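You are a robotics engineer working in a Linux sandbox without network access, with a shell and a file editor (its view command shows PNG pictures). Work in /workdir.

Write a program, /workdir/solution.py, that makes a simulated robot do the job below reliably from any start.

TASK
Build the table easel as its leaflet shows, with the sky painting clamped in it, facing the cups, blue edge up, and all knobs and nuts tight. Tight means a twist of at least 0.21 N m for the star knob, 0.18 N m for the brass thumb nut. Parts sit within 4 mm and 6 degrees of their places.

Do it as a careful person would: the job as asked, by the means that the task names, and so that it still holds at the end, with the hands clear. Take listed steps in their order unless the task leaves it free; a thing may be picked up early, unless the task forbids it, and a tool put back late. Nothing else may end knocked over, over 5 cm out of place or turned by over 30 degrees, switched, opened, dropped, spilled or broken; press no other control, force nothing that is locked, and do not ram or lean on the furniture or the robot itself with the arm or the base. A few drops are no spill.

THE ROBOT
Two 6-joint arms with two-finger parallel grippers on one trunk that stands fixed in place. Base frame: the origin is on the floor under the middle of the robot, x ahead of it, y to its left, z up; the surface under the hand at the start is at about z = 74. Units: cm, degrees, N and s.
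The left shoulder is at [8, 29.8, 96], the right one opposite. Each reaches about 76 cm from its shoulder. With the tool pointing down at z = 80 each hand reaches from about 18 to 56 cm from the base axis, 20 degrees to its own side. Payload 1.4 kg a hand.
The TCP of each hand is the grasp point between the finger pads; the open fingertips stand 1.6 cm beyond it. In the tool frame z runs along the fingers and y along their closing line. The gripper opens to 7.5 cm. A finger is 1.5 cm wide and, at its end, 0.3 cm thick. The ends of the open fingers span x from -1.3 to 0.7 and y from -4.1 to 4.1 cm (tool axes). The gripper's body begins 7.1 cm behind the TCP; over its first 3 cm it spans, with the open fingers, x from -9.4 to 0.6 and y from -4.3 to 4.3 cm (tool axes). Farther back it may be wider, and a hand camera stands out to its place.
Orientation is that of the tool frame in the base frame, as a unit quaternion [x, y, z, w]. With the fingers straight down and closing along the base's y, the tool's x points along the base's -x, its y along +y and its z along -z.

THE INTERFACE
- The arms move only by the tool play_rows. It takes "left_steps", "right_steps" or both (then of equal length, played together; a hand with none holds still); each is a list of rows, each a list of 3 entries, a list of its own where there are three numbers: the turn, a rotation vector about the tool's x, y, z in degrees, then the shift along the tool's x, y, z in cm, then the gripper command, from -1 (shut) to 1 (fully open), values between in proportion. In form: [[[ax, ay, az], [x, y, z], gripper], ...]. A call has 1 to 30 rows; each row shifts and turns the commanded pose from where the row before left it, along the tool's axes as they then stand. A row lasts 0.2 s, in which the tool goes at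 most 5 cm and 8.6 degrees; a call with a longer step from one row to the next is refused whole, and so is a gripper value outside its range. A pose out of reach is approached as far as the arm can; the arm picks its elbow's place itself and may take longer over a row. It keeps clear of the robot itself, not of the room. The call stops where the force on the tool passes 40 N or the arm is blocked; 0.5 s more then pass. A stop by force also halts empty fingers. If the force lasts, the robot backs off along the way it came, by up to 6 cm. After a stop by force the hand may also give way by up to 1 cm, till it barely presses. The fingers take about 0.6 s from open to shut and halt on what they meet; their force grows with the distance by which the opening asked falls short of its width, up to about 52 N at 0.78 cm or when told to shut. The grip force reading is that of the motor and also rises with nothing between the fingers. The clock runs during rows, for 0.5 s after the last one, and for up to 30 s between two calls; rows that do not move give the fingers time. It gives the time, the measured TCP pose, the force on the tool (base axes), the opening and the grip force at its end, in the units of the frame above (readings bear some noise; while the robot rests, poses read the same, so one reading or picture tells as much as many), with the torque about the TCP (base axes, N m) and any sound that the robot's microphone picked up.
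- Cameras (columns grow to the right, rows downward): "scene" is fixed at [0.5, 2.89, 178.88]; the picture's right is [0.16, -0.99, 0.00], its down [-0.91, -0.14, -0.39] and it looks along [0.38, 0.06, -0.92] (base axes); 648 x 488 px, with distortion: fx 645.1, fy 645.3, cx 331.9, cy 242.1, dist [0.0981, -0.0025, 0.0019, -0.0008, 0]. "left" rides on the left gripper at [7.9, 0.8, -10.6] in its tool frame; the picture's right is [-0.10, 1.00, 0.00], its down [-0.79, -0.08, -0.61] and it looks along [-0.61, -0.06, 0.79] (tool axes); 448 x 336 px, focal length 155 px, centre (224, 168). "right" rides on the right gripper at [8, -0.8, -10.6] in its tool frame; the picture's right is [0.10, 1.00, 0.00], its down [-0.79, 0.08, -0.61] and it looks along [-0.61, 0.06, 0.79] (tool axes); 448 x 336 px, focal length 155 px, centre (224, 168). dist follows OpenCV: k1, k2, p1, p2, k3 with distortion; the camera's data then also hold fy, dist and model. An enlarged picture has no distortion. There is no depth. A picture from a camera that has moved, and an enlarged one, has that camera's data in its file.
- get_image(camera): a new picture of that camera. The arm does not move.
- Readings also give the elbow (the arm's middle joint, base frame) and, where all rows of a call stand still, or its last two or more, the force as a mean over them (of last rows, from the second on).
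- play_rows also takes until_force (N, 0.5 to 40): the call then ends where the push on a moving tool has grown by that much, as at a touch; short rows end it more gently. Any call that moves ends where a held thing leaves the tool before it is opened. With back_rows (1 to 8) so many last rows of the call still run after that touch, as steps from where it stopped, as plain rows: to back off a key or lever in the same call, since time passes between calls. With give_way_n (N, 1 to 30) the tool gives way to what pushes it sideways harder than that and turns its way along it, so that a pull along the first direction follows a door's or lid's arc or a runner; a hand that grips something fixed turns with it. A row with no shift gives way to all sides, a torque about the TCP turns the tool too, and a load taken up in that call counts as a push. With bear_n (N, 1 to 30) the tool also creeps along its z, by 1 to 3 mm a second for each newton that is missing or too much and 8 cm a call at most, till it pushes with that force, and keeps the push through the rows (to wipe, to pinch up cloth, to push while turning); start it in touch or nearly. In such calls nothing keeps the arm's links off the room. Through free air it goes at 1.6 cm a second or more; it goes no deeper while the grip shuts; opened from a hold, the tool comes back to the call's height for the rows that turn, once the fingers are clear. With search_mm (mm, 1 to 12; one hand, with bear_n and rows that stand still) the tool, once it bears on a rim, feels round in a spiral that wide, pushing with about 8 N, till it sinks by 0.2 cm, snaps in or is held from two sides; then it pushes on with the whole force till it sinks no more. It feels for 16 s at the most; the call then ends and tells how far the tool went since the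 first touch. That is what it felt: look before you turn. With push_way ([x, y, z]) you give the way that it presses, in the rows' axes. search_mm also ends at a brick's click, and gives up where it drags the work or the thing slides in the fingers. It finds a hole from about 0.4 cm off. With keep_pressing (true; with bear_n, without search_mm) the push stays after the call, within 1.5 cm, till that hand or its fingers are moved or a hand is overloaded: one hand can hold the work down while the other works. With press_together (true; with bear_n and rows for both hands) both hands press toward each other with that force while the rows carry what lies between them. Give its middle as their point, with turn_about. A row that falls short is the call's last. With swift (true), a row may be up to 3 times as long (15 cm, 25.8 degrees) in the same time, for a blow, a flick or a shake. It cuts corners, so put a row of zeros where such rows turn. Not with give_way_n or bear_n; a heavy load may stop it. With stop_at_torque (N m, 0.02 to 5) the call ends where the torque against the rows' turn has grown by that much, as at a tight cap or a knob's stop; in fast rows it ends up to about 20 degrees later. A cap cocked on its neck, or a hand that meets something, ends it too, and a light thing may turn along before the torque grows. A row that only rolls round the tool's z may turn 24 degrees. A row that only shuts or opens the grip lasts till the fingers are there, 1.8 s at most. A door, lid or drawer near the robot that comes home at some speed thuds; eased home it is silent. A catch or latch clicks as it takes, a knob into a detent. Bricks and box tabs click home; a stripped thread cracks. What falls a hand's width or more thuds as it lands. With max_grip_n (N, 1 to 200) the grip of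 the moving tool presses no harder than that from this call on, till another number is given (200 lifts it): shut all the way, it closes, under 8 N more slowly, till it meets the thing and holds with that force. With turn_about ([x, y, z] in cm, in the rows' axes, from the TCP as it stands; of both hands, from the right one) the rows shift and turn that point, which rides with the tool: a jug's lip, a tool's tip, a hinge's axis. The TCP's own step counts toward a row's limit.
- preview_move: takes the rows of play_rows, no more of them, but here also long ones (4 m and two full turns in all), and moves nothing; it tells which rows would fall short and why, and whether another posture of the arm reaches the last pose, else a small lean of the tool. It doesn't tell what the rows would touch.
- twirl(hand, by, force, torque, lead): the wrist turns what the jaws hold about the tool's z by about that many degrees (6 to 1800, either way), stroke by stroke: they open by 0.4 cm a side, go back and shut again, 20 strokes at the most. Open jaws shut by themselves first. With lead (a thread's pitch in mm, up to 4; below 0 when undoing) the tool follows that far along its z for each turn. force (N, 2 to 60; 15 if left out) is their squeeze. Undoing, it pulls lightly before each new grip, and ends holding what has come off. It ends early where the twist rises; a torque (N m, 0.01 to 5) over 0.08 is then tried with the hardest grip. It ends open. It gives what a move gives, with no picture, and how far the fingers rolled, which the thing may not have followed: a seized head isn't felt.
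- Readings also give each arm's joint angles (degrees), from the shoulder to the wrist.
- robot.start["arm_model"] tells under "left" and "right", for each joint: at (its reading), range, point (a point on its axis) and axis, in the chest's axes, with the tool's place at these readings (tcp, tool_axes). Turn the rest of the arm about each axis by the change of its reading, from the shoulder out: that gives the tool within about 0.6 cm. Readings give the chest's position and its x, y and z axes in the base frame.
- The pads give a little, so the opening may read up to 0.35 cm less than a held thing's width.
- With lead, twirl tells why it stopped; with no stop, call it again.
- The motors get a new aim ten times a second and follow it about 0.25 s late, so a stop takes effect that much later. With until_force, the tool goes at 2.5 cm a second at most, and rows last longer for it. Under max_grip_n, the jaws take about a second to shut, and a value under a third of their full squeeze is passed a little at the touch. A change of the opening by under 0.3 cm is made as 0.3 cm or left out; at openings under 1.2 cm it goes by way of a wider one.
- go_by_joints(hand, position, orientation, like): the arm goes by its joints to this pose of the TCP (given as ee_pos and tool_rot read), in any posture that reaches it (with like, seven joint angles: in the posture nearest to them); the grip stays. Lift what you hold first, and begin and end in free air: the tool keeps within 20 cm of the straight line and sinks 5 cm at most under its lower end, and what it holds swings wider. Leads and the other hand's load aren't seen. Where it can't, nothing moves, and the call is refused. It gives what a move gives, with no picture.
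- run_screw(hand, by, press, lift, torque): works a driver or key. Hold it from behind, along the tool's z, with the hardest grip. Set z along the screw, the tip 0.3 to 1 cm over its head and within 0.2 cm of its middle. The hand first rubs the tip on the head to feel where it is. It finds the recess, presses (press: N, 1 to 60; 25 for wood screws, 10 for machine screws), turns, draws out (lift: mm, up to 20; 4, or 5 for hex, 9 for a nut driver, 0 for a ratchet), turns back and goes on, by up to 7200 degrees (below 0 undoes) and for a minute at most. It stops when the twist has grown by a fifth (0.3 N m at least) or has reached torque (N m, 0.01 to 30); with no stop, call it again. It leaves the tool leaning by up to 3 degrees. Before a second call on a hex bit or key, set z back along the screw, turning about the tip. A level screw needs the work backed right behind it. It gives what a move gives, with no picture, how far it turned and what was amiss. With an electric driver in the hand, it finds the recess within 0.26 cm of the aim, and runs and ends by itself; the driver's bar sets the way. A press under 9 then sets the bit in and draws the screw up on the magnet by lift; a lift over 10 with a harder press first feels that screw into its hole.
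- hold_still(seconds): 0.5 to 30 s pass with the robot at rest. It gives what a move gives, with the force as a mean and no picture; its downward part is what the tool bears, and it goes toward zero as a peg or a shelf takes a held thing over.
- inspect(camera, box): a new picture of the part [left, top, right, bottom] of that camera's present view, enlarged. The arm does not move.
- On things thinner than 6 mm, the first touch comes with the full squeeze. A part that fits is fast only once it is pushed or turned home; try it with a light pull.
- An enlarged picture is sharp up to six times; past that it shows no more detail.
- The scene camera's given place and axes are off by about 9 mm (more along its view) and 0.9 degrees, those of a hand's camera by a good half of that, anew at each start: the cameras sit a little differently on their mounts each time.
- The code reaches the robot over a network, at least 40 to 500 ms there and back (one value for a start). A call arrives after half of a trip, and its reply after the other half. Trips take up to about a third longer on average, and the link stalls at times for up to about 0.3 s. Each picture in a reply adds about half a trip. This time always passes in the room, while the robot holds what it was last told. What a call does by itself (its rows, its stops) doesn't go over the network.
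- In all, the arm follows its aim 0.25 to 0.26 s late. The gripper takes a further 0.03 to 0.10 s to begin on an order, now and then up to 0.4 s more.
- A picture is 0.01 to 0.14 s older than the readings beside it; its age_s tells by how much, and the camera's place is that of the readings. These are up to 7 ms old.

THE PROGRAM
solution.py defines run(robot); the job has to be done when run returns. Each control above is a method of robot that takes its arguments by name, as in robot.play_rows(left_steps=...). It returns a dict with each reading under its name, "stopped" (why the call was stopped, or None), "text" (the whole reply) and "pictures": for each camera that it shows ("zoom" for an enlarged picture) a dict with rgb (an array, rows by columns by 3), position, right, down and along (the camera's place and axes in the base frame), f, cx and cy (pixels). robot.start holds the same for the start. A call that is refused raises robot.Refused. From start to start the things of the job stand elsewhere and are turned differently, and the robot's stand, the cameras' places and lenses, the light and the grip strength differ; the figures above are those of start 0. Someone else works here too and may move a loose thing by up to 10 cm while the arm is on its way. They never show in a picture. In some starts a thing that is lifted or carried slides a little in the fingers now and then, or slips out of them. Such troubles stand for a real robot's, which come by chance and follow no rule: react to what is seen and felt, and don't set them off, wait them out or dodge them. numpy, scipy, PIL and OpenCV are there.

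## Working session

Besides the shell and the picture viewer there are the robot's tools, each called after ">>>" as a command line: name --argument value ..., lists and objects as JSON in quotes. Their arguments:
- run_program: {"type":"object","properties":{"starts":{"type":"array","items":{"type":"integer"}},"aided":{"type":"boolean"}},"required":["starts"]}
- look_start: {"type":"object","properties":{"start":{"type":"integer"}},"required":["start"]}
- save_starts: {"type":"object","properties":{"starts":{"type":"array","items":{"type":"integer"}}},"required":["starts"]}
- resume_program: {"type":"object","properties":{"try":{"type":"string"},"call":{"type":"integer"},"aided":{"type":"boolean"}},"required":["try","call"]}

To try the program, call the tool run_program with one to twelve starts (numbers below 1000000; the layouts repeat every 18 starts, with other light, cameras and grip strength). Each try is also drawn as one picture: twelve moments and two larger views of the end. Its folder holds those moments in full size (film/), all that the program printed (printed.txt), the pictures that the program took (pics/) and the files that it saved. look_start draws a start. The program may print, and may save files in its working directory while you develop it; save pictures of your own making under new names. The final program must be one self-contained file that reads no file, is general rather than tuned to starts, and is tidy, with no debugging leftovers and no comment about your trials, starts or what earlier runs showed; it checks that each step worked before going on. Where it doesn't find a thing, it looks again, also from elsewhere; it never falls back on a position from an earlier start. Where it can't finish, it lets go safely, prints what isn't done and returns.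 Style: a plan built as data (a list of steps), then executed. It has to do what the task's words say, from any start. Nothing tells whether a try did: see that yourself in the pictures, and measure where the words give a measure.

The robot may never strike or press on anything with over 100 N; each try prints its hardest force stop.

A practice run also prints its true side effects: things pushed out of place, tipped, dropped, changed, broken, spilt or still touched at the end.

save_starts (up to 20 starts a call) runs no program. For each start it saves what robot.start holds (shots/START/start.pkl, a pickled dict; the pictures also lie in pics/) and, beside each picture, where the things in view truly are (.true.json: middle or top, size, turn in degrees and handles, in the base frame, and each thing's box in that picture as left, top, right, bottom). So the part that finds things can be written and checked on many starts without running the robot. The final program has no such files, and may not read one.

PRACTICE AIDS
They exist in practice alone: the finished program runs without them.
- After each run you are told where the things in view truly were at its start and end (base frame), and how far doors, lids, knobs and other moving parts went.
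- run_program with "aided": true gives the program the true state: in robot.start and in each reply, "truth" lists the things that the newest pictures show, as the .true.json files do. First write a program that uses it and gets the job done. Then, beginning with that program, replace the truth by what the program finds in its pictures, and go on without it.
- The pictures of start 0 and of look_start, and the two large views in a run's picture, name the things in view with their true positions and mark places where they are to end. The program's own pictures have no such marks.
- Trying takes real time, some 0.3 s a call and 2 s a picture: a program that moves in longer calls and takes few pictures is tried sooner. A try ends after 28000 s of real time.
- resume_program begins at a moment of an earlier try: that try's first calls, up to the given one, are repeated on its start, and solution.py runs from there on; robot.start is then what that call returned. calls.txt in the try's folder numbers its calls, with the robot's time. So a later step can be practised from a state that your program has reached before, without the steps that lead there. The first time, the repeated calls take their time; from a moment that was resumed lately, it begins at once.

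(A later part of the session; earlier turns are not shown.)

```bash
cd /workdir; cat src/k_carry.py src/z_run.py
```

```text
# ---------------------------------------------------------------- picking up, carrying and putting down

RELAY = {kind: 11.0 for kind in HANDLING} | {"peg": 15.0, "painting": 20.0}
HOOK, MIDWAY, ARMS_LENGTH, MARGINS = 0.45, 40.0, 64.5, (2.2, 1.0)
LAYINGS = {kind: [turn(Z, yaw) @ REST[kind] for yaw in range(0, 360 // len(handling.turns), 15)] for kind, handling in HANDLING.items()}
LAYINGS["upright"] = [turn(Z, yaw) @ REST["upright"] for yaw in range(0, 360, 15)]
LAYINGS["peg"] += [turn(Z, yaw) @ STANCES["peg"][1][1] for yaw in range(0, 360, 45)]
# The painting may be taken askew: the closing fingers turn it, holder and all, into line with themselves.
SKEWS = {"painting": (0, -10, 10, -18, 18)}
FIRM = Body("table", None, np.eye(4))
APRON = Shape().box(both(14), (-10, 8), (0, 30))


def close_up(part):
    """What to enlarge when looking at a part: nothing for a big one."""
    return reach_of(part) if is_small(part) else None


def ghost(kind, T):
    """A part where it is yet to come."""
    return Body(kind, SHAPES[kind], T, FIRM)


def any_hold(arms, kind):
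    return {(arm, held): Option(0.0, arm, held, None) for arm in arms for held in HANDLING[kind].grasps}


class Carrier(Scout):
    """Moves the parts about on the table."""

    def __init__(self, robot):
        super().__init__(robot)
        self.misses = collections.Counter()

    def fixed_things(self, but=()):
        return [thing for thing in self.things if not any(body in but or body.kind == "tool" for body in thing.chain())] + self.fixtures

    def ghosts(self, part, T):
        """A part with all that it bears, as they would stand with the part at T."""
        return [ghost(thing.kind, T @ inv(part.T) @ thing.T) for thing in self.things if part in thing.chain()]

    def loose(self, kind):
        return [thing for thing in self.things if thing.kind == kind and thing.parent is None]

    def picks(self, part, obstacles):
        """The ways to take hold of a part, or the one way in which it is held."""
        for arm in self.arms:
            if arm.load is part:
                return {(arm, arm.grasp): Option(0.0, arm, arm.grasp, None)}
        obstacles = [body for body in obstacles if part not in body.chain()]
        slide = [shift(overhang(part), 0, height) for height in (4.5, 0.4) if overhang(part)]
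        parts = [body for body in obstacles if body.kind in HANDLING]
        if slide and clearance(apply(slide[1] @ part.T, part.shape.cloud(1.0)), parts, floor=0) < 0.3:
            return {}
        offsets = np.array(slide + [over(part, lift[2, 3]) for lift in LIFT])
        found = [option._replace(cost=option.cost + abs(skew) / 2.5 + 2.5 * self.misses[part, key] ** 2)
                 for skew in SKEWS.get(part.kind, (0,))
                 for key, option in options(self.arms, part.kind, part.T, offsets, obstacles, skew).items()]
        return {(option.arm, option.grasp): option for option in sorted(found, key=lambda option: -option.cost)}

    def free_spots(self, part, poses, obstacles, margin):
        """Which of the poses keep the part on the table and leave the margin between it and the obstacles."""
        P = ((poses[:, None, :3, :3] @ part.shape.cloud(2.0)[:, :, None])[..., 0] + poses[:, None, :3, 3]).reshape(-1, 3)
        return ((distances(P, obstacles) > margin) & self.clutter.bears(P)).reshape(len(poses), -1).all(1)

    def plan_relay(self, part, puts, now, then, spared=(), stand=None, margin=MARGINS[0]):
        """The cost, pick and put of a move on the table after which the part can be taken with a grasp of puts.

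        It is to be out of the way of the spared options, and of the easel where that stands or is to stand."""
        now, then = ([body for body in bodies if body is self.holder or part not in body.chain()] for bodies in (now, then))
        picks, best = self.picks(part, now), (math.inf, None, None)
        if not picks or not puts:
            return best
        spots = np.array([on_table(x, y, 0) @ T for x in range(21, 58, 3) for y in range(-39, 52, 3) for T in LAYINGS[part.kind]])
        eases = {key: key[1].cost + ease(*key, part.kind, spots, LIFT[::2]).min(1) for key in {**picks, **puts}}
        gives, takes = (np.array([option.cost + eases[key] for key, option in found.items()]) for found in (picks, puts))
        costs = gives.min(0) + takes.min(0) + np.linalg.norm(spots[:, :3, 3] - part.T[:3, 3], axis=1) / 40
        order = np.argsort(costs)[:np.isfinite(costs).sum()]
        if len(order):
            apron = Body("room", APRON, self.base.T if stand is None else stand)
            order = order[self.free_spots(part, spots[order], list({*now, *then, apron}), margin)]
        order = (k for k in order[:600] if all(option.room(self.ghosts(part, spots[k])) > 1.5 for option in spared))
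        for k in itertools.islice(order, 80):
            if costs[k] > best[0] - 1:
                break
            give, take = list(picks)[gives[:, k].argmin()], list(puts)[takes[:, k].argmin()]
            put = best_turn(*give, part.kind, spots[k], LIFT, now)
            cost = picks[give].cost + give[1].cost + put.cost + puts[take].cost + take[1].cost
            if cost < best[0]:
                cost += best_turn(*take, part.kind, spots[k], LIFT, then).cost
                best = min(best, (cost, picks[give], put), key=lambda item: item[0])
        return best

    def clasp(self, arm, part, held):
        for gap in [held.width - 0.9] * (held in BY_SOCKET) + [0]:
            self.open(arm, gap, max_grip_n=HANDLING[part.kind].squeeze)
            if abs(arm.gap - held.width + 0.1) > 0.45:
                self.open(arm, held.opening)
                self.withdraw(arm)
                raise Trouble("the fingers did not close on the %s" % part.kind)
        self.taken_from[part] = part.T
        part.parent, part.local, arm.load, arm.grasp, arm.taken_by = arm.tool, inv(held.pose), part, held, held
        self.doubt.reset(part, IN_HAND)
        if self.holder.parent is part:
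            self.holder.attach(None)
            self.taken_from[part] = self.holder.local = shift(*part.T[:2, 3], TABLE + HOLDER_FLOOR) @ turn(Z, heading(part.T))

    def release(self, arm, parent, T, doubt):
        part = arm.load
        self.open(arm, min(arm.grasp.opening, arm.grasp.width + 1.3))
        arm.load, part.parent = None, parent
        part.place(T)
        self.doubt.reset(part, doubt)

    def withdraw(self, arm, far=4.0):
        """Draw the open hand off along the freest line."""
        T, best = arm.tool.T, (-math.inf, None)
        for way in (Z, -T[:3, 2], unit(Z - T[:3, 2]), -unit(T[:3, 2] * (1, 1, 0))):
            qs = np.array([arm.joints_for(shift(*(way * d)) @ T, 1) for d in np.linspace(0, far, 5)[1:]])
            if slack(qs).min() > 0:
                rooms = [arm.room([q], arm.gap, self.obstacles(arm), floor=TABLE - 1) for q in qs]
                best = max(best, (min(rooms) + 0.2 * rooms[-1], tuple(way)))
        if best[1] is None or self.glide(arm, shift(*(far * np.array(best[1]))) @ T):
            raise Trouble("the %s hand can't draw back" % arm.side)

    def draw_off(self, arm, gap):
        """Draw the hand back till its fingers could go to this gap and meet nothing."""
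        for _ in range(3):
            if min(arm.room([arm.q], width, self.obstacles(arm)) for width in np.linspace(arm.gap, gap, 4)) < 0.7:
                self.withdraw(arm, 2.5)

    def spread(self, arm, gap):
        """Make an arm ready for work, with the fingers set to this gap."""
        self.draw_off(arm, gap)
        self.park(self.other(arm))
        before = arm.gap
        self.open(arm, gap)
        if abs(arm.gap - gap) > 0.5:
            self.open(arm, before)
            self.withdraw(arm)
            raise Trouble("something is in the %s fingers' way" % arm.side)

    def close_in(self, arm, goal, look, close, looks=2):
        """Bring the tool to the pose that goal() tells, till a look confirms it."""
        for _ in range(looks):
            self.settle(arm, goal(), close=close)
            look()
            far, angle = gap_between(arm.tool.T, goal())
            note("align", fmt(inv(goal()) @ arm.tool.T))
            if far < close and angle < 6 * close:
                return
        self.settle(arm, goal(), close=close)

    def eye_up(self, arm, part):
        """Look at a part that is to be picked up; one that seems to have been moved is to be sought properly."""
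        before = part.T
        views = self.look(arm, close_up(part), part, afar=box_corners(*both(7, arm.tool.T[:3, 3])) if self.other(arm).watching else None)
        if gap_between(before, part.T)[0] > 1.2 or not (is_small(part) or part in self.unmoved or self.confirmed(views, part, True) > 0.62):
            raise Lost(part)

    def dip(self, arm, part, G, above):
        """Lower the tool to G on a part, one fingertip into a socket; if that lands on the rim, try beside."""
        for aside in (0, 0.2, -0.2, 0.35, -0.35):
            T = part.T @ shift(y=aside) @ G
            if aside:
                self.settle(arm, over(part, above) @ T, close=0.18)
            self.feed(arm, lambda height: over(part, height) @ T, above, 0, 12)
            if self.reply[arm.side + "_wrist_force"][2] < 14:
                return
            self.glide(arm, over(part, above) @ T)
        raise Trouble("the finger does not find the %s's socket" % part.kind)

    def pick(self, part, option):
        arm, held = option.arm, option.grasp
        if arm.load is part:
            return
        G = inv(part.T) @ option.pose @ held.pose
        try:
            self.spread(arm, held.opening + 1.2 * (part.kind in SKEWS))
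            self.travel(arm, over(part, LIFT[0, 2, 3]) @ part.T @ G)
            if overhang(part) and (part.T @ G)[0, 3] < FRONT + 5:
                self.watch(arm, (part.T @ G)[:3, 3])
            self.eye_up(arm, part)
            above = np.clip(part.bounds()[1][2] + (0.8 if part.kind == "peg" else 0.4) - apply(part.T @ G, TIPS)[:, 2].min(), 1.4, 3.0)
            self.close_in(arm, lambda: over(part, above) @ part.T @ G, lambda: self.eye_up(arm, part), 0.18, 1 + (held in BY_SOCKET))
            if held in BY_SOCKET:
                self.dip(arm, part, G, above)
            else:
                self.settle(arm, part.T @ G, 0.6, 0.12, 0.65)
            slide = overhang(part)
            self.clasp(arm, part, held)
        except Trouble as trouble:
            self.misses[part, (arm, held)] += not isinstance(trouble, Lost)
            raise
        if slide:
            self.glide(arm, shift(slide + 0.2, 0, 0.4) @ arm.tool.T, 0.5)
        self.glide(arm, LIFT[0] @ arm.tool.T)
        arm.travelled = True
        self.look(arm, close_up(part))
        self.park(self.other(arm))
        note("lifted", fmt(held.pose @ part.local))

    def feed(self, arm, goal, start, end, rows, wiggle=(0, 0, 0)):
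        """Carry the held part, or the tool, from goal(start) to goal(end), trembling, and wiggled along its x and y and about its z."""
        steps, G = np.arange(1, rows + 1), inv(arm.load.local) if arm.load else np.eye(4)
        sizes = np.minimum(1, np.minimum(steps, rows - steps) / 3)
        asides = wiggle * sizes[:, None] * np.sin(steps[:, None] * np.pi / (3, 7, 4))
        aims = [self.reading_for(arm, goal(start + (end - start) * min(1, k / (rows - 2))) @ shift(x, y) @ turn(Z, yaw) @ G)
                for k, (x, y, yaw) in zip(steps, asides)]
        return self.play(arm, self.shaken(arm, aims, 0.8 * sizes))

    def put_down(self, arm, T):
        part = arm.load
        self.travel(arm, LIFT[0] @ T @ inv(part.local))
        self.close_in(arm, lambda: shift(z=1.0) @ T @ inv(part.local), lambda: self.look(arm, close_up(part)), 0.25)
        self.feed(arm, lambda height: shift(z=height) @ T, 1.0, -0.15, 8)
        self.release(arm, None, T, LYING * (1.5, 0.3, 0.3))
        self.withdraw(arm)
        self.look(arm, close_up(part), part)

    def shift_part(self, part, pick, put):
        note("shift", part.kind, pick.arm.side, which(pick.grasp), fmt(put.pose))
        self.pick(part, pick)
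        self.put_down(pick.arm, put.pose)

    def plan_stow(self, part, spared, stand=None, puts=None, ghosts=()):
        """The pick and put that take a part out of the way, to where it can be picked up again: for the puts, if it may be."""
        things = self.fixed_things()
        for wish, margin in itertools.product((puts, any_hold(self.arms, part.kind)), MARGINS):
            _, pick, put = self.plan_relay(part, wish, things, [*things, *ghosts], spared, stand, margin)
            if pick:
                break
        return pick, put

    def empty_hands(self, but=None):
        """Put down what is still held from a try that was broken off; a big part of this kind gets more tries with the same hold."""
        for arm in self.arms:
            if arm.load and (arm.load.kind != but or is_small(arm.load) or self.misses[arm.load, (arm, arm.taken_by)] > 2):
                put = self.plan_stow(arm.load, [])[1]
                if put is None:
                    arm.grasp, arm.load.local = arm.taken_by, inv(arm.taken_by.pose)
                    put = self.plan_stow(arm.load, [])[1]
                if put:
                    self.put_down(arm, put.pose)
                elif arm.load.kind != but:
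                    raise Trouble("there is no place to put the %s down" % arm.load.kind)

    def make_way(self, part, wish, site, base_too=False):
        """Stow, off the site, one of the fewest loose parts without which wish(obstacles) has options; tells whether it did."""
        def cheapest(but):
            return sorted(filter(None, wish(self.fixed_things(but + [part]))), key=lambda option: option.cost)[:2]

        blockers = [thing for thing in self.things if thing.parent is None and thing is not part and (base_too or thing is not self.base)]
        found = cheapest(blockers)
        if not found:
            return False
        for other in sorted(blockers, key=lambda thing: -np.linalg.norm((thing.T - part.T)[:3, 3])):
            fewer = [thing for thing in blockers if thing is not other]
            still = cheapest(fewer)
            if still:
                blockers, found = fewer, still
        for other in blockers:
            pick, put = self.plan_stow(other, found, site)
            if pick:
                self.shift_part(other, pick, put)
                return True
        return False

    def touch(self, part, option, normal, moves):
        """Set shut fingertips on a part, and move them by the steps given."""
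        arm, T = option.arm, option.pose
        note("touch", part.kind, arm.side, fmt(T), np.round(moves, 1).tolist())
        G, root = inv(part.T) @ T, part.chain()[-1]
        self.spread(arm, 0.0)
        self.travel(arm, hover(T, normal))
        self.look(arm, close_up(part), root)
        self.close_in(arm, lambda: shift(*(0.8 * normal)) @ part.T @ G, lambda: self.look(arm, close_up(part), root), 0.15, 1)
        T = part.T @ G
        for move in moves:
            self.glide(arm, shift(*move) @ T, 0.3)
        self.glide(arm, hover(arm.tool.T, normal))

    def picks_after(self, part, move, obstacles):
        """The ways to take hold of a part once it has been pushed along."""
        return self.picks(Body(part.kind, part.shape, shift(*move) @ part.T), obstacles)

    def plan_drag(self, part, others):
        """How a fingertip can draw a part out from the stand, or in from afar: the options in turn, and the move.

        It hooks over the far edge, or else rubs the part along by its top, which gains only a little at a time."""
        lo, hi = part.bounds()
        top, line = np.r_[(lo + hi)[:2] / 2, hi[2] - HOOK], np.arange(-15, 15, 0.1)
        firm = [body for body in others if body is not self.fixtures[0]]
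        for hooked, angle in itertools.product((True, False) * (part.kind != "painting"), (0, 15, -15, 30, -30)):
            way = turn(Z, 180 * (top[0] > MIDWAY) + angle)[:3, 0]
            for far in (3.5, 4.5, 6, 2.2):
                poses = np.array([shift(*(way * far * s)) @ part.T for s in (0.6, 0.9, 1.0)])
                if self.free_spots(part, poses, firm, 0.4).all() and self.picks_after(part, 0.9 * far * way, others):
                    within = line[part.shape.distance(apply(inv(part.T), top + line[:, None] * way)) < 0.01]
                    edge, move = top + way * (within.min(initial=0) if hooked else within.max(initial=0)), (far + hooked) * way
                    for behind in [(0.8, 1.2)] if hooked else [(2.2,), (1.4,), (0.9, 0.55)]:
                        points = edge - np.outer(behind, way)
                        touch = best_touch(self.arms, points, Z, [0 * move, move], others, part, 0.1 if hooked else 0.75)
                        if touch:
                            return [touch, touch._replace(pose=shift(*move) @ touch.pose)], move
                    break
        return [], None

    def plan_sweep(self, part, others):
        """How the side of the held rail can sweep a small part toward a shoulder: the options in turn, and the move."""
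        def remoteness(move):
            return min(np.linalg.norm((middle + move - shoulder(arm.side))[:2]) for arm in self.arms)

        def offsets(move):
            return np.array([LIFT[0], np.eye(4), shift(*(3.5 * unit(move))), shift(*(move + 0.4 * unit(move)))])

        def start_of(move, end):
            T = on_table(*middle[:2], math.degrees(math.atan2(move[1], move[0])) + 90)
            x, y, _ = apply(inv(T) @ part.T, part.shape.corners).max(0)
            return T @ shift(end * (6.7 - x), y + 1.6, 0.3)

        middle = np.mean(part.bounds(), 0)
        moves = [turn(Z, angle)[:3, 0] * far for angle in range(80, 286, 5) for far in (5, 7, 9, 11)]
        moves = [move for move in moves if remoteness(move) < max(ARMS_LENGTH, remoteness(0) + 0.5)
                 and self.free_spots(part, offsets(move)[2:] @ part.T, others, 1.5).all()]
        for bar in self.loose("rail"):
            picks, rest = self.picks(bar, others + [part]), [body for body in others if body is not bar]
            ranked = sorted(((not self.picks_after(part, 0.9 * move, others), move) for move in moves if picks),
                            key=lambda item: (item[0], max(ARMS_LENGTH, remoteness(item[1])) + np.linalg.norm(item[1]) / 20))
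            # The map of the clutter errs on the safe side; to get a part away from it, the rail may start within its fringe.
            cramped = not self.free_spots(part, part.T[None], self.fixtures[1:], 3.4)[0]
            for start, gain in [(rest, 0.5)] + cramped * [([body for body in rest if body.kind != "clutter"], -0.5)]:
                for (stuck, move), end in itertools.product(ranked, (-1, 1)):
                    T = start_of(move, end)
                    if (not (stuck and remoteness(move) > remoteness(0) - gain) and self.free_spots(bar, T[None], start, 0.4).all()
                            and self.free_spots(bar, offsets(move)[2:] @ T, rest, 0.4).all()):
                        _, pick, put = best_pair(picks, options(self.arms, "rail", T, offsets(move), rest))
                        if pick:
                            return [pick, put], offsets(move)[-1, :3, 3]
        return [], None

    def sweep(self, part, pick, put, move):
        """Take the rail, sweep a part along with it, and lay the rail back."""
        def tool(offset):
            return shift(*offset) @ pose(put.pose[:3, :3], part.T[:3, 3] + beside) @ inv(bar.local)

        arm, bar, beside = pick.arm, self.loose("rail")[0], (put.pose - part.T)[:3, 3]
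        note("sweep", part.kind, arm.side, which(pick.grasp), fmt(put.pose), move.round(1))
        self.pick(bar, pick)
        self.travel(arm, tool(3 * Z + 4 * unit(beside - (beside @ unit(move)) * unit(move))))
        self.look(arm, reach_of(part, 5), part)
        self.close_in(arm, lambda: tool(1.7 * Z), lambda: self.look(arm, reach_of(part, 5), part), 0.15)
        self.settle(arm, tool(0 * Z), close=0.15)
        self.glide(arm, tool(move), 0.4)
        self.glide(arm, tool(0.93 * move + 4.5 * Z))
        self.shoved(part, move)
        self.put_down(arm, pick.pose)

    def shoved(self, part, move):
        part.local = shift(*(move - 0.6 * unit(move))) @ part.local
        self.doubt.reset(part, LYING * (8, 1.0, 1.0))

    def free_up(self, part, base_too=False):
        """Do something for a part that no hand can pick up: move another aside, or draw it over the table. Tells whether it did."""
        def clear_for(wish):
            return self.make_way(part, wish, on_table(*part.T[:2, 3], 90), base_too)

        def clear_for_hand():
            return clear_for(lambda others: self.picks(part, others).values())

        swept = part.T[0, 3] > MIDWAY and is_small(part)
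        plan = self.plan_sweep if swept else self.plan_drag
        if swept and clear_for_hand():
            return True
        steps, move = plan(part, self.fixed_things([part]))
        if not steps:
            tools = [bar for bar in self.loose("rail") if swept and not self.picks(bar, self.fixed_things())]
            return (not swept and clear_for_hand() or clear_for(lambda others: plan(part, others)[0])
                    or any(map(self.free_up, tools)) or self.clutter.trim(apply(part.T, part.shape.corners)))
        if swept:
            self.sweep(part, *steps, move)
        else:
            self.touch(part, steps[0], Z, [0 * move, move])
            self.shoved(part, move)
        self.find_again(part)
        return True


# ---------------------------------------------------------------- the plan

UPPER_WORKS = ["right upright", "left upright", "right peg", "left peg", "ledge", "painting", "top clamp", "head rail",
               "left nut", "right nut", "left cup", "right cup"]
PLAN = [
    ("survey",),
    ("mount", "foot beam"),
    ("mount", "left knob"), ("tighten", "left knob"),
    ("mount", "right knob"), ("tighten", "right knob"),
    ("gather",), ("face_easel", UPPER_WORKS), ("gather",), ("lay_ready", UPPER_WORKS),
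    ("mount", "right upright"), ("mount", "left upright"),
    ("mount", "right peg"), ("mount", "left peg"),
    ("mount", "ledge"),
    ("mount", "painting"),
    ("mount", "top clamp"),
    ("mount", "head rail"),
    ("mount", "left nut"), ("tighten", "left nut"),
    ("mount", "right nut"), ("tighten", "right nut"),
    ("mount", "left cup"), ("mount", "right cup"),
    ("stand_clear",),
]
WORK = ("mount", "tighten")
TRIES = 8


def title(step):
    return " ".join(word for word in step if isinstance(word, str))


def attempt(builder, step):
    """Carry out one step of the plan, with some new tries; returns what kept it from being done, if anything."""
    trouble = None
    for k in range(TRIES):
        try:
            if isinstance(trouble, Lost):
                builder.find_again(trouble.body)
            elif k % 3 == 2:
                builder.look_round()
            getattr(builder, step[0])(*step[1:])
            return None
        except Exception as error:
            trouble = error
            note("TROUBLE", step[0], error, "" if isinstance(error, Trouble) else "BUG " + traceback.format_exc())
            print("Try %d at '%s' was broken off: %s." % (k + 1, title(step), error))
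    return trouble


def run(robot):
    builder = begin(robot)
    for k, step in enumerate(PLAN):
        if not checkpoint(builder, k, step):
            continue
        trouble = attempt(builder, step)
        if trouble:
            attempt(builder, PLAN[-1])
            print("Stopped, because %s. Not done: %s." % (trouble, "; ".join(title(step) for step in PLAN[k:] if step[0] in WORK)))
            return
    print("The easel is built.")
```

```bash
cd /workdir; cat src/j_grasp.py; cat probe.py; cat runs/049_start234/printed.txt runs/049_start239/printed.txt runs/049_start238/printed.txt; ls runs/049_start234; ls runs/049_start238/pics | tail -12; cat mk.sh
```

```text
# ---------------------------------------------------------------- choosing how to hold a part

class Grasp:
    """The tool in a part's axes, the part's width between the pads, the opening to come with, and a cost."""

    def __init__(self, pose, width, opening, cost):
        self.pose, self.width, self.opening, self.cost = pose, width, opening, cost

    def but_at(self, pose):
        return Grasp(pose, self.width, self.opening, self.cost)


def pinch(point, pitch, level, depth=0.7):
    """The tool with the point between its pads, depth beyond the TCP, raised or lowered till the fingers reach the level."""
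    G = tool_at(point, 0, pitch) @ shift(-0.1, 0, -depth)
    return shift(z=level - apply(G, FINGERS[1].corners)[:, 2].min()) @ G


def across(width, opening, places, level, pitches, extra=0):
    """Grasps across a part that lies along x, from both of its ends' sides; the first place and pitch are the best."""
    return [Grasp(turn(Z, yaw) @ pinch((x, 0, 0), pitch, level), width, opening,
                  extra + abs(x - places[0]) / 4 + abs(pitch - pitches[0]) / 30)
            for yaw in (0, 180) for x in places for pitch in pitches]


def about(width, opening, level, pitches, extra=0):
    """Grasps of a round part; the first pitch is the best."""
    return [Grasp(pinch((0, 0, 0), pitch, level), width, opening, extra + abs(pitch - pitches[0]) / 20) for pitch in pitches]


def moved(T, grasps):
    return [held.but_at(T @ held.pose) for held in grasps]


def turns(step):
    return np.array([turn(Z, angle) for angle in range(0, 360, step)])


ROUND, TWO_WAYS, ONE_WAY = turns(15), turns(180), turns(360)
LAID = turn(X, 90) @ turn(Z, 90)
BY_SOCKET = [Grasp(shift(x=k * 8.97) @ turn(Z, 90) @ pinch((0.02, 0, 0), pitch, BEAM - 0.8 - pitch / 60, 1.4), 6.07, 7.5, 3 - pitch / 5)
             for k in (-1, 1) for pitch in (-10, -14, -18, -24)]
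Handling = collections.namedtuple("Handling", "turns squeeze grasps")
HANDLING = {
    "base": Handling(ONE_WAY, 200, moved(shift(0, STUD_Y, BOARD), across(4, 5.6, (0,), 0.6, (0, 15, -15, 30)))),
    "beam": Handling(TWO_WAYS, 200, across(4, 5.0, (0,), 1.4, (0, 15, 30, -15))[:4] + BY_SOCKET),
    "knob": Handling(ROUND, 200, about(3.05, 4.4, 0.25, (0, 15, 30, 45, -15))),
    "upright": Handling(TWO_WAYS, 200, [Grasp(LAID @ pinch((z, 0, 0), pitch, -0.55), 1.8, 2.6, abs(z - 9) / 3 + abs(pitch + 20) / 15)
                                       for z in (9, 11, 13) for pitch in (-30, -20, -12, 0)]),
    "peg": Handling(ROUND, 200, about(1.4, 2.8, 3.05, (-30, -42, -20, -10, 0, 15, 30, 45))
                    + moved(LAID @ shift(x=3.9), across(1.4, 2.8, (0,), -0.5, (46, 35, 20), 4))
                    + moved(LAID @ shift(x=3.9) @ turn(Z, 180), about(1.4, 2.8, -0.5, (0, -20), 5.5))
                    + moved(LAID @ shift(x=1.5), about(0.78, 2.4, -0.5, (35, 46), 9))
                    + moved(LAID @ shift(x=2.43) @ turn(Z, 90), across(4.85, 6.2, (0,), -0.5, (35, 46, 15), 9))),
    "ledge": Handling(ONE_WAY, 200, across(5.6, 6.8, (-8.9,), 0.2, (47, 43, 51)) + across(5.6, 6.8, (0, -4), 0.3, (0, 20, -20))),
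    "painting": Handling(ONE_WAY, 200, across(1.8, 3.4, (0, -4), 11.2, (20, 32, 45)) + across(1.8, 3.4, (-7.5,), 11.0, (45, 60, 75), 2)),
    "clamp": Handling(ONE_WAY, 200, across(5.8, 7.0, (0, -3, -5.5, 3), 0.3, (15, 0, 30, 45))),
    "rail": Handling(TWO_WAYS, 200, across(2.4, 3.8, (0, -2.5, 2.5, -5, 5), 0.2, (15, 0, 30, 45))[:20]),
    "nut": Handling(ROUND, 200, about(2.6, 4.0, 0.3, (25, 35, 45, 12, 0, -15))),
    "cup": Handling(ROUND, 25, about(4.2, 5.8, 1.6, (30, 42, 50, 15, 0, -15, -30))),
}
NUDGE, YIELDING = 0.9, ("beam", "upright", "ledge", "clamp", "rail", "knob", "nut", "cup")
LIFT = np.array([shift(z=height) for height in (4.5, 2, 0)])


def over(part, height):
    """The offset from which a hand comes down on a part: at a slant, close to the robot's stand."""
    return shift(0.3 * height * (part.bounds()[0][0] < FRONT + 1.5), 0, height)


def overhang(part):
    """How far a part has to slide out from under the stand before it can be lifted."""
    return max(0.0, FRONT + 0.6 - part.bounds()[0][0])


class Option(collections.namedtuple("Option", "cost arm grasp pose")):
    """A part at a pose, held by an arm with a grasp."""

    def room(self, obstacles):
        qs = [self.arm.joints_for(lift @ self.pose @ self.grasp.pose, 1) for lift in LIFT[::2]]
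        return self.arm.room(qs, self.grasp.opening, obstacles, floor=0, own=False)


def strain(arm, tools):
    """How hard runs of tool poses (along the last axis but two) are on the arm; infinite where it can't do them."""
    q = inverse(arm.side, tools)
    lens = (tools @ arm.camera.local[:, 3])[..., :3]
    barred = (STAND.distance(lens.reshape(-1, 3)).reshape(lens.shape[:-1]) < 1.5) | (lens[..., 2] < TABLE + 1.2)
    least = np.where(barred, -1, slack(q)).min(-1)
    beneath = ((lens[..., 0] < FRONT + 2.5) & (lens[..., 2] < 82)).any(-1)
    return np.where(least < 0, np.inf, np.maximum(0, 30 - least) ** 2 / 120 + np.abs(q[..., -1, 4:]) @ (1 / 90, 1 / 200) + 8 * beneath)


def ease(arm, held, kind, poses, offsets):
    """The cost of this grasp for each of the part's poses and each of its like turns, obstacles aside."""
    tools = offsets @ (poses[..., None, :, :] @ HANDLING[kind].turns @ held.pose)[..., None, :, :]
    lowest = tools[..., 2, :] @ np.array([(x, y, z, 1) for x, _, z in TIPS for y in both(held.opening / 2)]).T
    return np.where(lowest.min((-1, -2)) < TABLE - 0.1, np.inf, strain(arm, tools))


def only_nudges(arm, qs, gap, obstacles):
    """Whether the fingertips go free, so that their sloping backs at most edge a loose part aside."""
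    firm = [body for body in obstacles if body.parent or body.kind not in YIELDING]
    tips = np.vstack([cloud[cloud[:, 2] > 0.8] + (0, way * gap / 2, 0) for way, cloud in FINGER_CLOUDS.items()])
    tips = np.vstack([apply(arm.tool_of(links(arm.side, q)), tips) for q in qs])
    return clearance(tips, obstacles, floor=0) > 0.15 and arm.room(qs, gap, firm, floor=TABLE - 0.6) > 0


def screened(eye, point, obstacles):
    """Whether a part hides what lies round the point from the eye."""
    point = point + 1.2 * unit(eye - point)
    near = [body for body in obstacles if body.kind in HANDLING and np.linalg.norm(body.T[:3, 3] - point) < 25]
    return any(body.shape.hides(apply(inv(body.T), eye), apply(inv(body.T), [point]), -0.3)[0] for body in near)


def best_turn(arm, held, kind, T, offsets, obstacles):
    """The best of the like turns of a part at T for this grasp, with the hand going through the offsets."""
    best, costs = Option(math.inf, arm, held, None), ease(arm, held, kind, T, offsets)
    for k in np.argsort(costs):
        if costs[k] >= best.cost:
            break
        qs = [arm.joints_for(offset @ T @ HANDLING[kind].turns[k] @ held.pose, 1) for offset in offsets]
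        if slack(np.array(qs)).min() < 2:
            continue
        room = arm.room(qs[-1:], held.opening, obstacles, floor=TABLE - 0.6)
        if room > -NUDGE:
            room = min(room, arm.room(qs[:-1], held.opening, obstacles, floor=TABLE - 0.6))
        cost = costs[k] + 4 * max(0, 0.7 - room)
        if room < 1:
            cost += 22 * max(0, 1 - arm.room(qs[::len(qs) - 1], held.opening, [], floor=0)) ** 2
        if cost < best.cost and HANDLING[kind].turns is ROUND:
            eye = (offsets[-2] @ T @ ROUND[k] @ held.pose @ arm.camera.local)[:3, 3]
            cost += 6 * screened(eye, apply(T, (0, 0, SHAPES[kind].corners[:, 2].max())), obstacles)
        if cost < best.cost and (room > 0 or room > -NUDGE and only_nudges(arm, qs, held.opening, obstacles)):
            best = Option(cost, arm, held, T @ HANDLING[kind].turns[k])
    return best


def options(arms, kind, T, offsets, obstacles, skew=0):
    """For each arm and grasp that can serve, the best way to hold a part at T; skew: once it is turned so about the grasp."""
    found = (best_turn(arm, held, kind, T @ turn(Z, skew, held.pose[:3, 3]), offsets, obstacles) for arm in arms
             for held in HANDLING[kind].grasps + [arm.grasp] * (arm.load is not None and arm.load.kind == kind))
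    return {(option.arm, option.grasp): option for option in found if option.pose is not None}


def best_pair(picks, puts):
    """The cost, pick and put of the best grasp that serves at both ends."""
    pairs = [(picks[key].cost + puts[key].cost + key[1].cost, picks[key], puts[key]) for key in picks if key in puts]
    return min(pairs, key=lambda pair: pair[0], default=(math.inf, None, None))


FINGERTIP = Grasp(np.eye(4), 0, 0, 0)
TIPS = np.array([(0.68, 0, 1.55), (-0.35, 0, 1.4)])
TOUCHES = np.array([tool_at((0, 0, 0), yaw, pitch) @ turn(Z, roll) for pitch in (0, 12, 25, 33, 40, 46, 52, 60, 70)
                    for yaw in range(0, 360, 15 if pitch else 360) for roll in range(0, 360, 30 if pitch else 15)])


def hover(T, normal):
    return shift(*(1.5 * normal)) @ T @ shift(z=-2)


def best_touch(arms, points, normal, moves, obstacles, part=None, dent=0.4):
    """The option for setting shut fingertips on one of these points and going through the moves, denting no part deeper."""
    tips = TIPS @ TOUCHES[:, :3, :3].transpose(0, 2, 1)
    tips = tips[np.arange(len(tips)), (tips @ normal).argmin(1)]
    tools = np.array([shift(*(point - tip)) @ R for point in points for R, tip in zip(TOUCHES, tips)])
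    slants = np.degrees(np.arccos(np.clip(-tools[:, :3, 2] @ normal, -1, 1)))
    runs = np.stack([hover(tools, normal)] + [shift(*move) @ tools for move in moves] + [hover(shift(*moves[-1]) @ tools, normal)], 1)
    costs = np.array([strain(arm, runs) + np.where(slants < 66, slants / 15, np.inf) for arm in arms])
    rough = np.vstack([HAND_SHAPE.corners[:8], FINGERS[-1].corners[8:], FINGERS[1].corners[8:]])
    for k in np.flatnonzero(np.isfinite(costs).any(0)):
        if clearance(np.vstack([apply(T, rough) for T in runs[k, 1:-1]]), obstacles) < 0.4:
            costs[:, k] = np.inf
    for i, k in np.argwhere(np.isfinite(costs))[np.argsort(costs[np.isfinite(costs)])][:400]:
        arm = arms[i]
        qs = np.array([arm.joints_for(T, 1) for T in runs[k]])
        if slack(qs).min() > 1.5 and arm.room(qs, 0, obstacles) > 0.2:
            if part is None or arm.room([arm.joints_for(shift(*(dent * normal)) @ tools[k])], 0, [part]) > 0:
                return Option(costs[i, k], arm, FINGERTIP, tools[k])
    return None
import pickle, builtins, os, time, numpy as np, sys
os.makedirs('/workdir/tmp/replay',exist_ok=True); code=open('/workdir/solution.py').read(); os.chdir('/workdir/tmp/replay')
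G={'__name__':'sol'}; exec(compile(code,'solution.py','exec'),G); builtins._G=G
class U(pickle.Unpickler):
    def persistent_load(self,p): return None if p=='robot' else G['SHAPES'][p]
def state(run,k): return U(open('/workdir/runs/%s/state_%d.pkl'%(run,k),'rb')).load()[1]
globals().update({k:v for k,v in G.items() if not k.startswith('__')})
Try 1 at 'mount ledge' was broken off: no hand can bring the ledge to its seat.
Try 2 at 'mount ledge' was broken off: no hand can bring the ledge to its seat.
Try 3 at 'mount ledge' was broken off: no hand can bring the ledge to its seat.
Try 4 at 'mount ledge' was broken off: no hand can bring the ledge to its seat.
Try 5 at 'mount ledge' was broken off: no hand can bring the ledge to its seat.
Try 6 at 'mount ledge' was broken off: no hand can bring the ledge to its seat.
Try 7 at 'mount ledge' was broken off: no hand can bring the ledge to its seat.
Try 8 at 'mount ledge' was broken off: no hand can bring the ledge to its seat.
Stopped, because no hand can bring the ledge to its seat. Not done: mount ledge; mount painting; mount top clamp; mount head rail; mount left nut; tighten left nut; mount right nut; tighten right nut; mount left cup; mount right cup.
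Try 1 at 'face_easel' was broken off: the painting is not where it was.
Try 1 at 'mount ledge' was broken off: no hand can bring the ledge to its seat.
Try 2 at 'mount ledge' was broken off: no hand can bring the ledge to its seat.
Try 3 at 'mount ledge' was broken off: no hand can bring the ledge to its seat.
Try 4 at 'mount ledge' was broken off: no hand can bring the ledge to its seat.
Try 5 at 'mount ledge' was broken off: no hand can bring the ledge to its seat.
Try 6 at 'mount ledge' was broken off: no hand can bring the ledge to its seat.
Try 7 at 'mount ledge' was broken off: no hand can bring the ledge to its seat.
Try 8 at 'mount ledge' was broken off: no hand can bring the ledge to its seat.
Stopped, because no hand can bring the ledge to its seat. Not done: mount ledge; mount painting; mount top clamp; mount head rail; mount left nut; tighten left nut; mount right nut; tighten right nut; mount left cup; mount right cup.
Try 1 at 'mount right peg' was broken off: the peg does not sit in its place.
Try 2 at 'mount right peg' was broken off: the peg does not sit in its place.
Try 3 at 'mount right peg' was broken off: the peg does not sit in its place.
Try 4 at 'mount right peg' was broken off: the peg does not sit in its place.
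Try 5 at 'mount right peg' was broken off: the peg does not sit in its place.
Try 6 at 'mount right peg' was broken off: the peg does not sit in its place.
Try 7 at 'mount right peg' was broken off: the peg does not sit in its place.
Try 8 at 'mount right peg' was broken off: the peg does not sit in its place.
Stopped, because the peg does not sit in its place. Not done: mount right peg; mount left peg; mount ledge; mount painting; mount top clamp; mount head rail; mount left nut; tighten left nut; mount right nut; tighten right nut; mount left cup; mount right cup.
calls.txt
film
film.png
pics
printed.txt
solution.py
990_right.json
990_right.png
991_zoom.json
991_zoom.png
994_right.json
994_right.png
995_zoom.json
995_zoom.png
998_right.json
998_right.png
999_zoom.json
999_zoom.png
#!/bin/bash
cd /workdir; { cat src/[a-y]_*.py dbg.py src/z_run.py; echo; echo "$1"; cat wrap.py; } > solution.py; python -m py_compile solution.py
```

```bash
cd /workdir; cat fake.py; ls runs | tail -32; cat src/i_scout.py
```

```text
"""python fake.py layouts... : runs solution.py on a kinematic robot whose world is the program's own model"""
import sys,os,pickle,json,time,re,numpy as np
def run(s,code):
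    d='/workdir/tmp/fake%d'%s+('_'+os.environ['FUZZ'] if 'FUZZ' in os.environ else '')+('_m'+os.environ['MOVE'] if 'MOVE' in os.environ else ''); os.makedirs(d,exist_ok=True); os.chdir(d)
    G={'__name__':'sol'}; exec(compile(code,'solution.py','exec'),G); G['truths']=lambda *a:[]
    R=G['Rotation']
    class Fake:
        Refused=type('Refused',(Exception,),{})
        def __init__(f):
            f.start=pickle.load(open('/workdir/shots/%d/start.pkl'%s,'rb'))
            f.r={k:v for k,v in f.start.items() if k not in('pictures','truth')}; f.T={h:G['read_pose'](f.start,h) for h in('left','right')}; f.n=0; f.pics=0
        def play_rows(f,**k):
            G['_C'][0]+=1; f.r['stopped']=None; f.r['text']=''; m=3 if k.get('swift') else 1; f.r['time']+=.8; W=G['W']
            for h in f.T:
                rows=k.get(h+'_steps',[]); assert len(rows)<=30
                if 'stop_at_torque' in k and rows and min(W.out_of(G['SEATS'][n],p) for n,p in W.seated.items() if p.parent.kind=='tool')<0.03:
                    f.r['stopped']='torque'; rows=rows[:2]
                for a,b,g in rows:
                    assert np.linalg.norm(a)<8.61*m and np.linalg.norm(b)<5*m,(a,b)
                    f.T[h]=f.T[h]@G['twist'](np.r_[np.radians(a),b]); f.r[h+'_finger_gap']=max(3.75*(1+g),W.__dict__.get('width',0) if g==-1 or 'max_grip_n' in k else 0); f.r['time']+=.2
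                    q=G['inverse'](h,f.T[h])
                    if G['slack'](q)<-1: G['say']('LIMIT',h,q.round())
                if rows:
                    own=W.arms[h=='right'].room([q],f.r[h+'_finger_gap'],[],floor=0)
                    if own<0.3: G['say']('OWN',h,round(own,2),f.T[h][:3,3].round(1))
                f.r[h+'_ee_pos']=f.T[h][:3,3].round(4).tolist(); f.r[h+'_tool_rot']=R.from_matrix(f.T[h][:3,:3]).as_quat().tolist()
            return dict(f.r)
    F=Fake(); B=G['Builder']; clasp=B.clasp; opn=B.open
    FROM=[0]
    def begin(robot):
        G['W']=B(robot)
        if 'STATE' in os.environ:
            import builtins; builtins._G=G; run_,k=os.environ['STATE'].split(':'); FROM[0]=int(k)
            class U(pickle.Unpickler):
                def persistent_load(self,p): return robot if p=='robot' else G['SHAPES'][p]
            w=G['W']=U(open('/workdir/runs/%s/state_%s.pkl'%(run_,k),'rb')).load()[1]
            if 'upgrade' in G: G['upgrade'](w)
            if 'PUT' in os.environ: exec(os.environ['PUT'],G|{'w':w})
            for a in w.arms:
                a.aim=F.T[a.side]=a.reading; F.r[a.side+'_finger_gap']=a.gap; F.r[a.side+'_ee_pos']=a.reading[:3,3].tolist(); F.r[a.side+'_tool_rot']=R.from_matrix(a.reading[:3,:3]).as_quat().tolist()
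        return G['W']
    def checkpoint(w,k,step): G['say']('STEP',k,step[0],step[1] if len(step)>1 and isinstance(step[1],str) else '','cpu %.0f'%(time.process_time()-c)); return FROM[0]<=k<=int(os.environ.get('UPTO',99))
    G['begin']=begin; G['checkpoint']=checkpoint
    def fclasp(self,arm,part,held,*a,**k): self.width=held.width; return clasp(self,arm,part,held,*a,**k)
    def fopen(self,arm,gap,**k): self.width=self.width if k else 0; return opn(self,arm,gap,**k)
    def shoot(*a,**k): F.pics+=1
    def survey(w):
        parts,clutter=pickle.load(open('/workdir/tmp/world%d.pkl'%s,'rb'))
        for b,(kind,T) in zip(w.parts,parts): b.local=T; w.things.append(b); w.doubt.reset(b,G['LYING'])
        w.clutter=G['Clutter'].__new__(G['Clutter']); w.clutter.__dict__.update(clutter); w.fixtures[1:]=[G['Body']('clutter',w.clutter,np.eye(4)),w.holder]
        if 'FUZZ' in os.environ:
            rng=np.random.default_rng(1000*s+int(os.environ['FUZZ']))
            for arm in w.arms: arm.errors[:]=0.8*rng.normal(size=len(arm.errors)); arm.update()
            for b in w.parts: b.local=G['shift'](*rng.normal(0,.1,2))@b.local@G['turn'](G['Z'] if b.kind!='upright' else G['Y'],rng.normal(0,.4))
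            for b in (w.parts[1],w.parts[rng.integers(16)])[rng.integers(2):]:
                for _ in range(100):
                    T=G['shift'](*(G['turn'](G['Z'],rng.uniform(0,360))[:3,0]*rng.uniform(2,10)))@b.local
                    if w.free_spots(b,T[None],w.fixed_things([b]),0.6)[0] and T[0,3]<max(60,b.local[0,3]): G['say']('moved',b.kind,G['fmt'](b.local),G['fmt'](T)); b.local=T; break
        for arm in w.arms: w.park(arm)
    rel=B.release; B.find_again=lambda *a:None
    def frel(self,arm,parent,T,doubt):
        part=arm.load; rel(self,arm,parent,T,doubt)
        if part.kind=='upright' and parent: part.local[2,3]=G['FOOT']
    B.release=frel
    if 'MOVE' in os.environ:
        mr=np.random.default_rng(1000*s+int(os.environ['MOVE'])); met=set(); eye=B.eye_up
        def feye(w,arm,part):
            if part not in met and part.kind!='painting':
                met.add(part)
                if mr.random()<float(os.environ.get('P',.3)):
                    for _ in range(100):
                        T=G['shift'](*(G['turn'](G['Z'],mr.uniform(0,360))[:3,0]*mr.uniform(2.5,6)))@part.local
                        if part.kind=='peg': T=G['on_table'](*T[:2,3],mr.uniform(0,360))@G['STANCES']['peg'][1][1]
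                        if part.parent is None and w.free_spots(part,T[None],w.fixed_things([part]),0.6)[0]:
                            G['say']('moved',part.kind,G['fmt'](part.local),G['fmt'](T)); part.local=T; raise G['Lost'](part)
            return eye(w,arm,part)
        B.eye_up=feye
        B.find_again=lambda w,b:[w.park(a) for a in w.arms] and None
    B.bottomed=lambda *a:True; B.clasp=fclasp; B.open=fopen; B.shoot=shoot; B.survey=survey
    B.supports=lambda self,views,bodies,across=False:{b:(1.0,100) for b in bodies}
    B.seek=lambda *a,**k:None; B.study=lambda self,views,targets=None,**k:{t:(1.0,100) for t in self.things}
    if os.path.exists('/workdir/hook.py'): exec(open('/workdir/hook.py').read(),G)
    t=time.time(); c=time.process_time(); G['run'](F); G['_LOG'].close()
    L=open('log.txt').read().split('\n'); print('==',s,'%.0fs'%(time.time()-t),'sim %.0f pics %d calls %d'%(F.r['time'],F.pics,G['_C'][0]))
    keep=os.environ.get('K','TROUBLE|Error|File|LIMIT')
    print('\n'.join(l[:170] for l in L if re.search(keep,l) and '  play' not in l and 'turned' not in l),flush=True)
    return G
if __name__=='__main__':
    code=open(os.environ.get('SRC','/workdir/solution.py')).read()
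    for s in sys.argv[1:]: G=run(int(s),code)
045_start183
045_start187
045_start188
045_start189
045_start191
045_start193
045_start194
046_start199
046_start200
046_start201
046_start202
046_start203
046_start204
046_start208
046_start209
047_start218
047_start219
047_start222
047_start223
047_start228
047_start231
047_start232
047_start233
048_start223
049_start234
049_start235
049_start236
049_start237
049_start238
049_start239
049_start240
049_start241


# ---------------------------------------------------------------- taking stock of the table

TILES = [box_corners((x, y, TABLE), (x + 32, y + 35, TABLE + 4)) for x in (13, 45) for y in (-45, -10, 25)]
TOURS = ((((31, 45, 96), 0, -10), ((33, 30, 95), -75, 5), ((42, 22, 97), -10, 15), ((31, 3, 95), 60, -10), ((38, 2, 96), -40, 10)),
         (((32, 38, 98), 60, 0), ((45, 38, 100), -30, 20), ((31, 16, 97), -80, -10), ((46, 8, 100), -15, 20), ((30, 20, 96), 0, -12)))
WATCHES = np.array([tool_at((0, 0, 0), yaw, pitch) for yaw in range(-150, 151, 15) for pitch in (-25, -10, 5, 20, 35, 50)])
GAZES = unit([(0, -0.55, 1), (-0.6, -0.4, 1), (0.6, -0.4, 1)])
KIT = ("base", "beam", "ledge", "clamp", "upright", "upright", "rail", "painting", "cup", "cup", "knob", "knob", "nut", "nut", "peg", "peg")
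SURE, LIKELY = 0.8, 0.62


class Scout(Shop):
    """Finds the parts, and finds them again when they have been moved."""

    def __init__(self, robot):
        super().__init__(robot)
        self.parts = [Body(kind, SHAPES[kind], np.eye(4)) for kind in KIT]
        self.holder = Body("holder", HOLDER, np.eye(4), self.parts[KIT.index("painting")])
        self.base, self.clutter, self.unmoved, self.searches = self.parts[0], None, set(), collections.Counter()

    def park(self, arm, first=True):
        """Take an arm out of the way; the other one goes before it if it has to."""
        home = forward(arm.side, (90 * SIDE[arm.side], 0, 82, 75, 0, 0))
        if gap_between(arm.reading, home)[0] > 8:
            way = self.way_to(arm, home)
            if way is None and first:
                self.park(self.other(arm), False)
            self.travel(arm, home, way)

    def watch(self, arm, point):
        """Post the other hand where its camera sees the point from another side than this arm's does, if it can."""
        other, eye = self.other(arm), arm.camera.T[:3, 3]
        rays = WATCHES[:, :3, :3] @ other.camera.local[:3, :3] @ GAZES.T
        posts = [(abs(ray @ unit(point - eye)) + far / 50 + 0.3 * (T[2, 2] > -0.9),
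                  shift(*(point - far * ray - T[:3, :3] @ other.camera.local[:3, 3])) @ T)
                 for T, some in zip(WATCHES, rays) for ray in some.T for far in (20, 25, 31, 38)]
        costs = np.array([cost for cost, _ in posts]) + strain(other, np.array([[T] for _, T in posts])) / 25
        round_about = point + 1.4 * np.array([X, Y, -X, -Y, Z]) + 0.3 * Z
        screens = [body for body in self.obstacles(other, [arm.load]) if isinstance(body.shape, Shape)]
        for k in np.argsort(costs)[:min(400, np.isfinite(costs).sum())]:
            T, q = posts[k][1], other.joints_for(posts[k][1], 1)
            eye = (T @ other.camera.local)[:3, 3]
            if slack(q) > 3 and other.room([q], other.gap, self.obstacles(other), floor=TABLE + 1) > 2.7 and sum(np.any(
                    [body.shape.hides(apply(inv(body.T), eye), apply(inv(body.T), round_about), 0.05) for body in screens], 0)) < 2:
                note("watch", round(costs[k], 2), fmt(T), eye - point)
                self.travel(other, T)
                self.look(other)
                other.watching = True
                return

    def search(self, parts, sights, least, doubt):
        """Search the sights for those of the parts that are not known, and tell whether any was found."""
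        known, failed = len(self.things), set()
        for part in parts:
            if part not in self.things and part.kind not in failed:
                merit = find(part, [], sights, self.things, self.rng)
                note("find", part.kind, round(float(merit), 2), fmt(part.T))
                if merit < least:
                    failed.add(part.kind)
                else:
                    self.things.append(part)
                    self.doubt.reset(part, doubt)
        return len(self.things) > known

    def keep(self, views, marks=(), screens=()):
        self.study(views, self.things + list(marks))
        return [Sight(view, [body for body in self.screens() if body.kind in ("robot", "lens") or body in screens]) for view in views]

    def tour(self, stations):
        """Pictures of the table from the scene camera and from above; yields those of each place."""
        for arm in self.arms:
            self.park(arm)
        yield [self.shoot(None, tile) for tile in TILES]
        for arm in self.arms:
            k = SIDE[arm.side]
            for (x, y, z), yaw, pitch in stations if arm.load is None else ():
                T = tool_at((x, k * y, z), k * yaw, pitch)
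                q = arm.joints_for(T)
                if slack(q) > 1 and arm.room([q], arm.gap, self.obstacles(arm)) > 2.2:
                    self.travel(arm, T)
                    yield [self.shoot(arm)]
            self.park(arm)

    def review(self, album):
        """Go through the pictures again, to learn the robot's errors afresh from all that is known by now."""
        now, sights = self.reply, []
        self.distrust()
        for thing in self.things:
            self.doubt.reset(thing, LYING * (1, 0.3, 0.3))
        self.doubt.widen_together({thing: play(0, (2, 2, 0)) for thing in self.things})
        for arm in self.arms:
            self.study([view for _, views in album for view in views if view.camera is arm.camera], arm.fingers)
        for reply, views in album:
            self.read(reply)
            self.study(views, self.things)
        for reply, views in album:
            self.read(reply)
            sights += self.keep(views, self.fixtures[:1])
        self.read(now)
        return sights

    def survey(self):
        """Find all the parts, and map what else is on the table."""
        album = []
        for stations in TOURS:
            for views in self.tour(stations):
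                album.append((self.reply, views))
                if self.search(self.parts[:8], self.keep(views), 0.92, LYING * (3, 2, 2)):
                    self.study(views, self.things)
            sights, self.things = self.review(album), []
            for least in (SURE, LIKELY):
                if self.search(self.parts, sights, least, LYING):
                    sights = self.review(album)
            if len(self.things) == len(self.parts):
                self.clutter = Clutter(sights, self.things)
                self.fixtures[1:] = [Body("clutter", self.clutter, np.eye(4)), self.holder]
                return
        raise Trouble("not found: " + ", ".join(part.kind for part in self.parts if part not in self.things))

    def look_round(self):
        """Look over the table afresh."""
        for thing in self.things:
            if thing.parent is None:
                self.doubt.widen(thing, LYING * (1.5, 0.5, 0.5))
        for views in self.tour(TOURS[0]):
            self.study(views, self.things)

    def find_again(self, body):
        """Look for a thing that has been moved, from more and more places; from still more, if it was sought before."""
        riders = [thing for thing in self.things if body in thing.chain()[1:]]
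        others = [thing for thing in self.things if body not in thing.chain() and thing.chain()[-1].kind != "tool"]
        tall = [thing for thing in others if thing.bounds()[1][2] > TABLE + 6.5]
        was, sights = body.local, self.keep([self.shoot(arm) for arm in self.arms], screens=tall)
        self.searches[body] += 1
        for stations, least in zip(TOURS, (SURE, LIKELY)):
            for views in self.tour(stations):
                sights += self.keep(views, screens=tall)
                if len(sights) < min(3 + 3 * self.searches[body], 14):
                    continue
                merit = find(body, riders, sights, others, self.rng, was)
                note("again", body.kind, round(float(merit), 2), fmt(body.T), fmt(was))
                if merit > least:
                    if gap_between(was, body.local)[0] < 0.6:
                        self.unmoved.add(body)
                    return self.doubt.reset(body, LYING * (1.5, 0.5, 0.5))
                body.local = was
        raise Trouble("the %s is nowhere to be seen" % body.kind)
```

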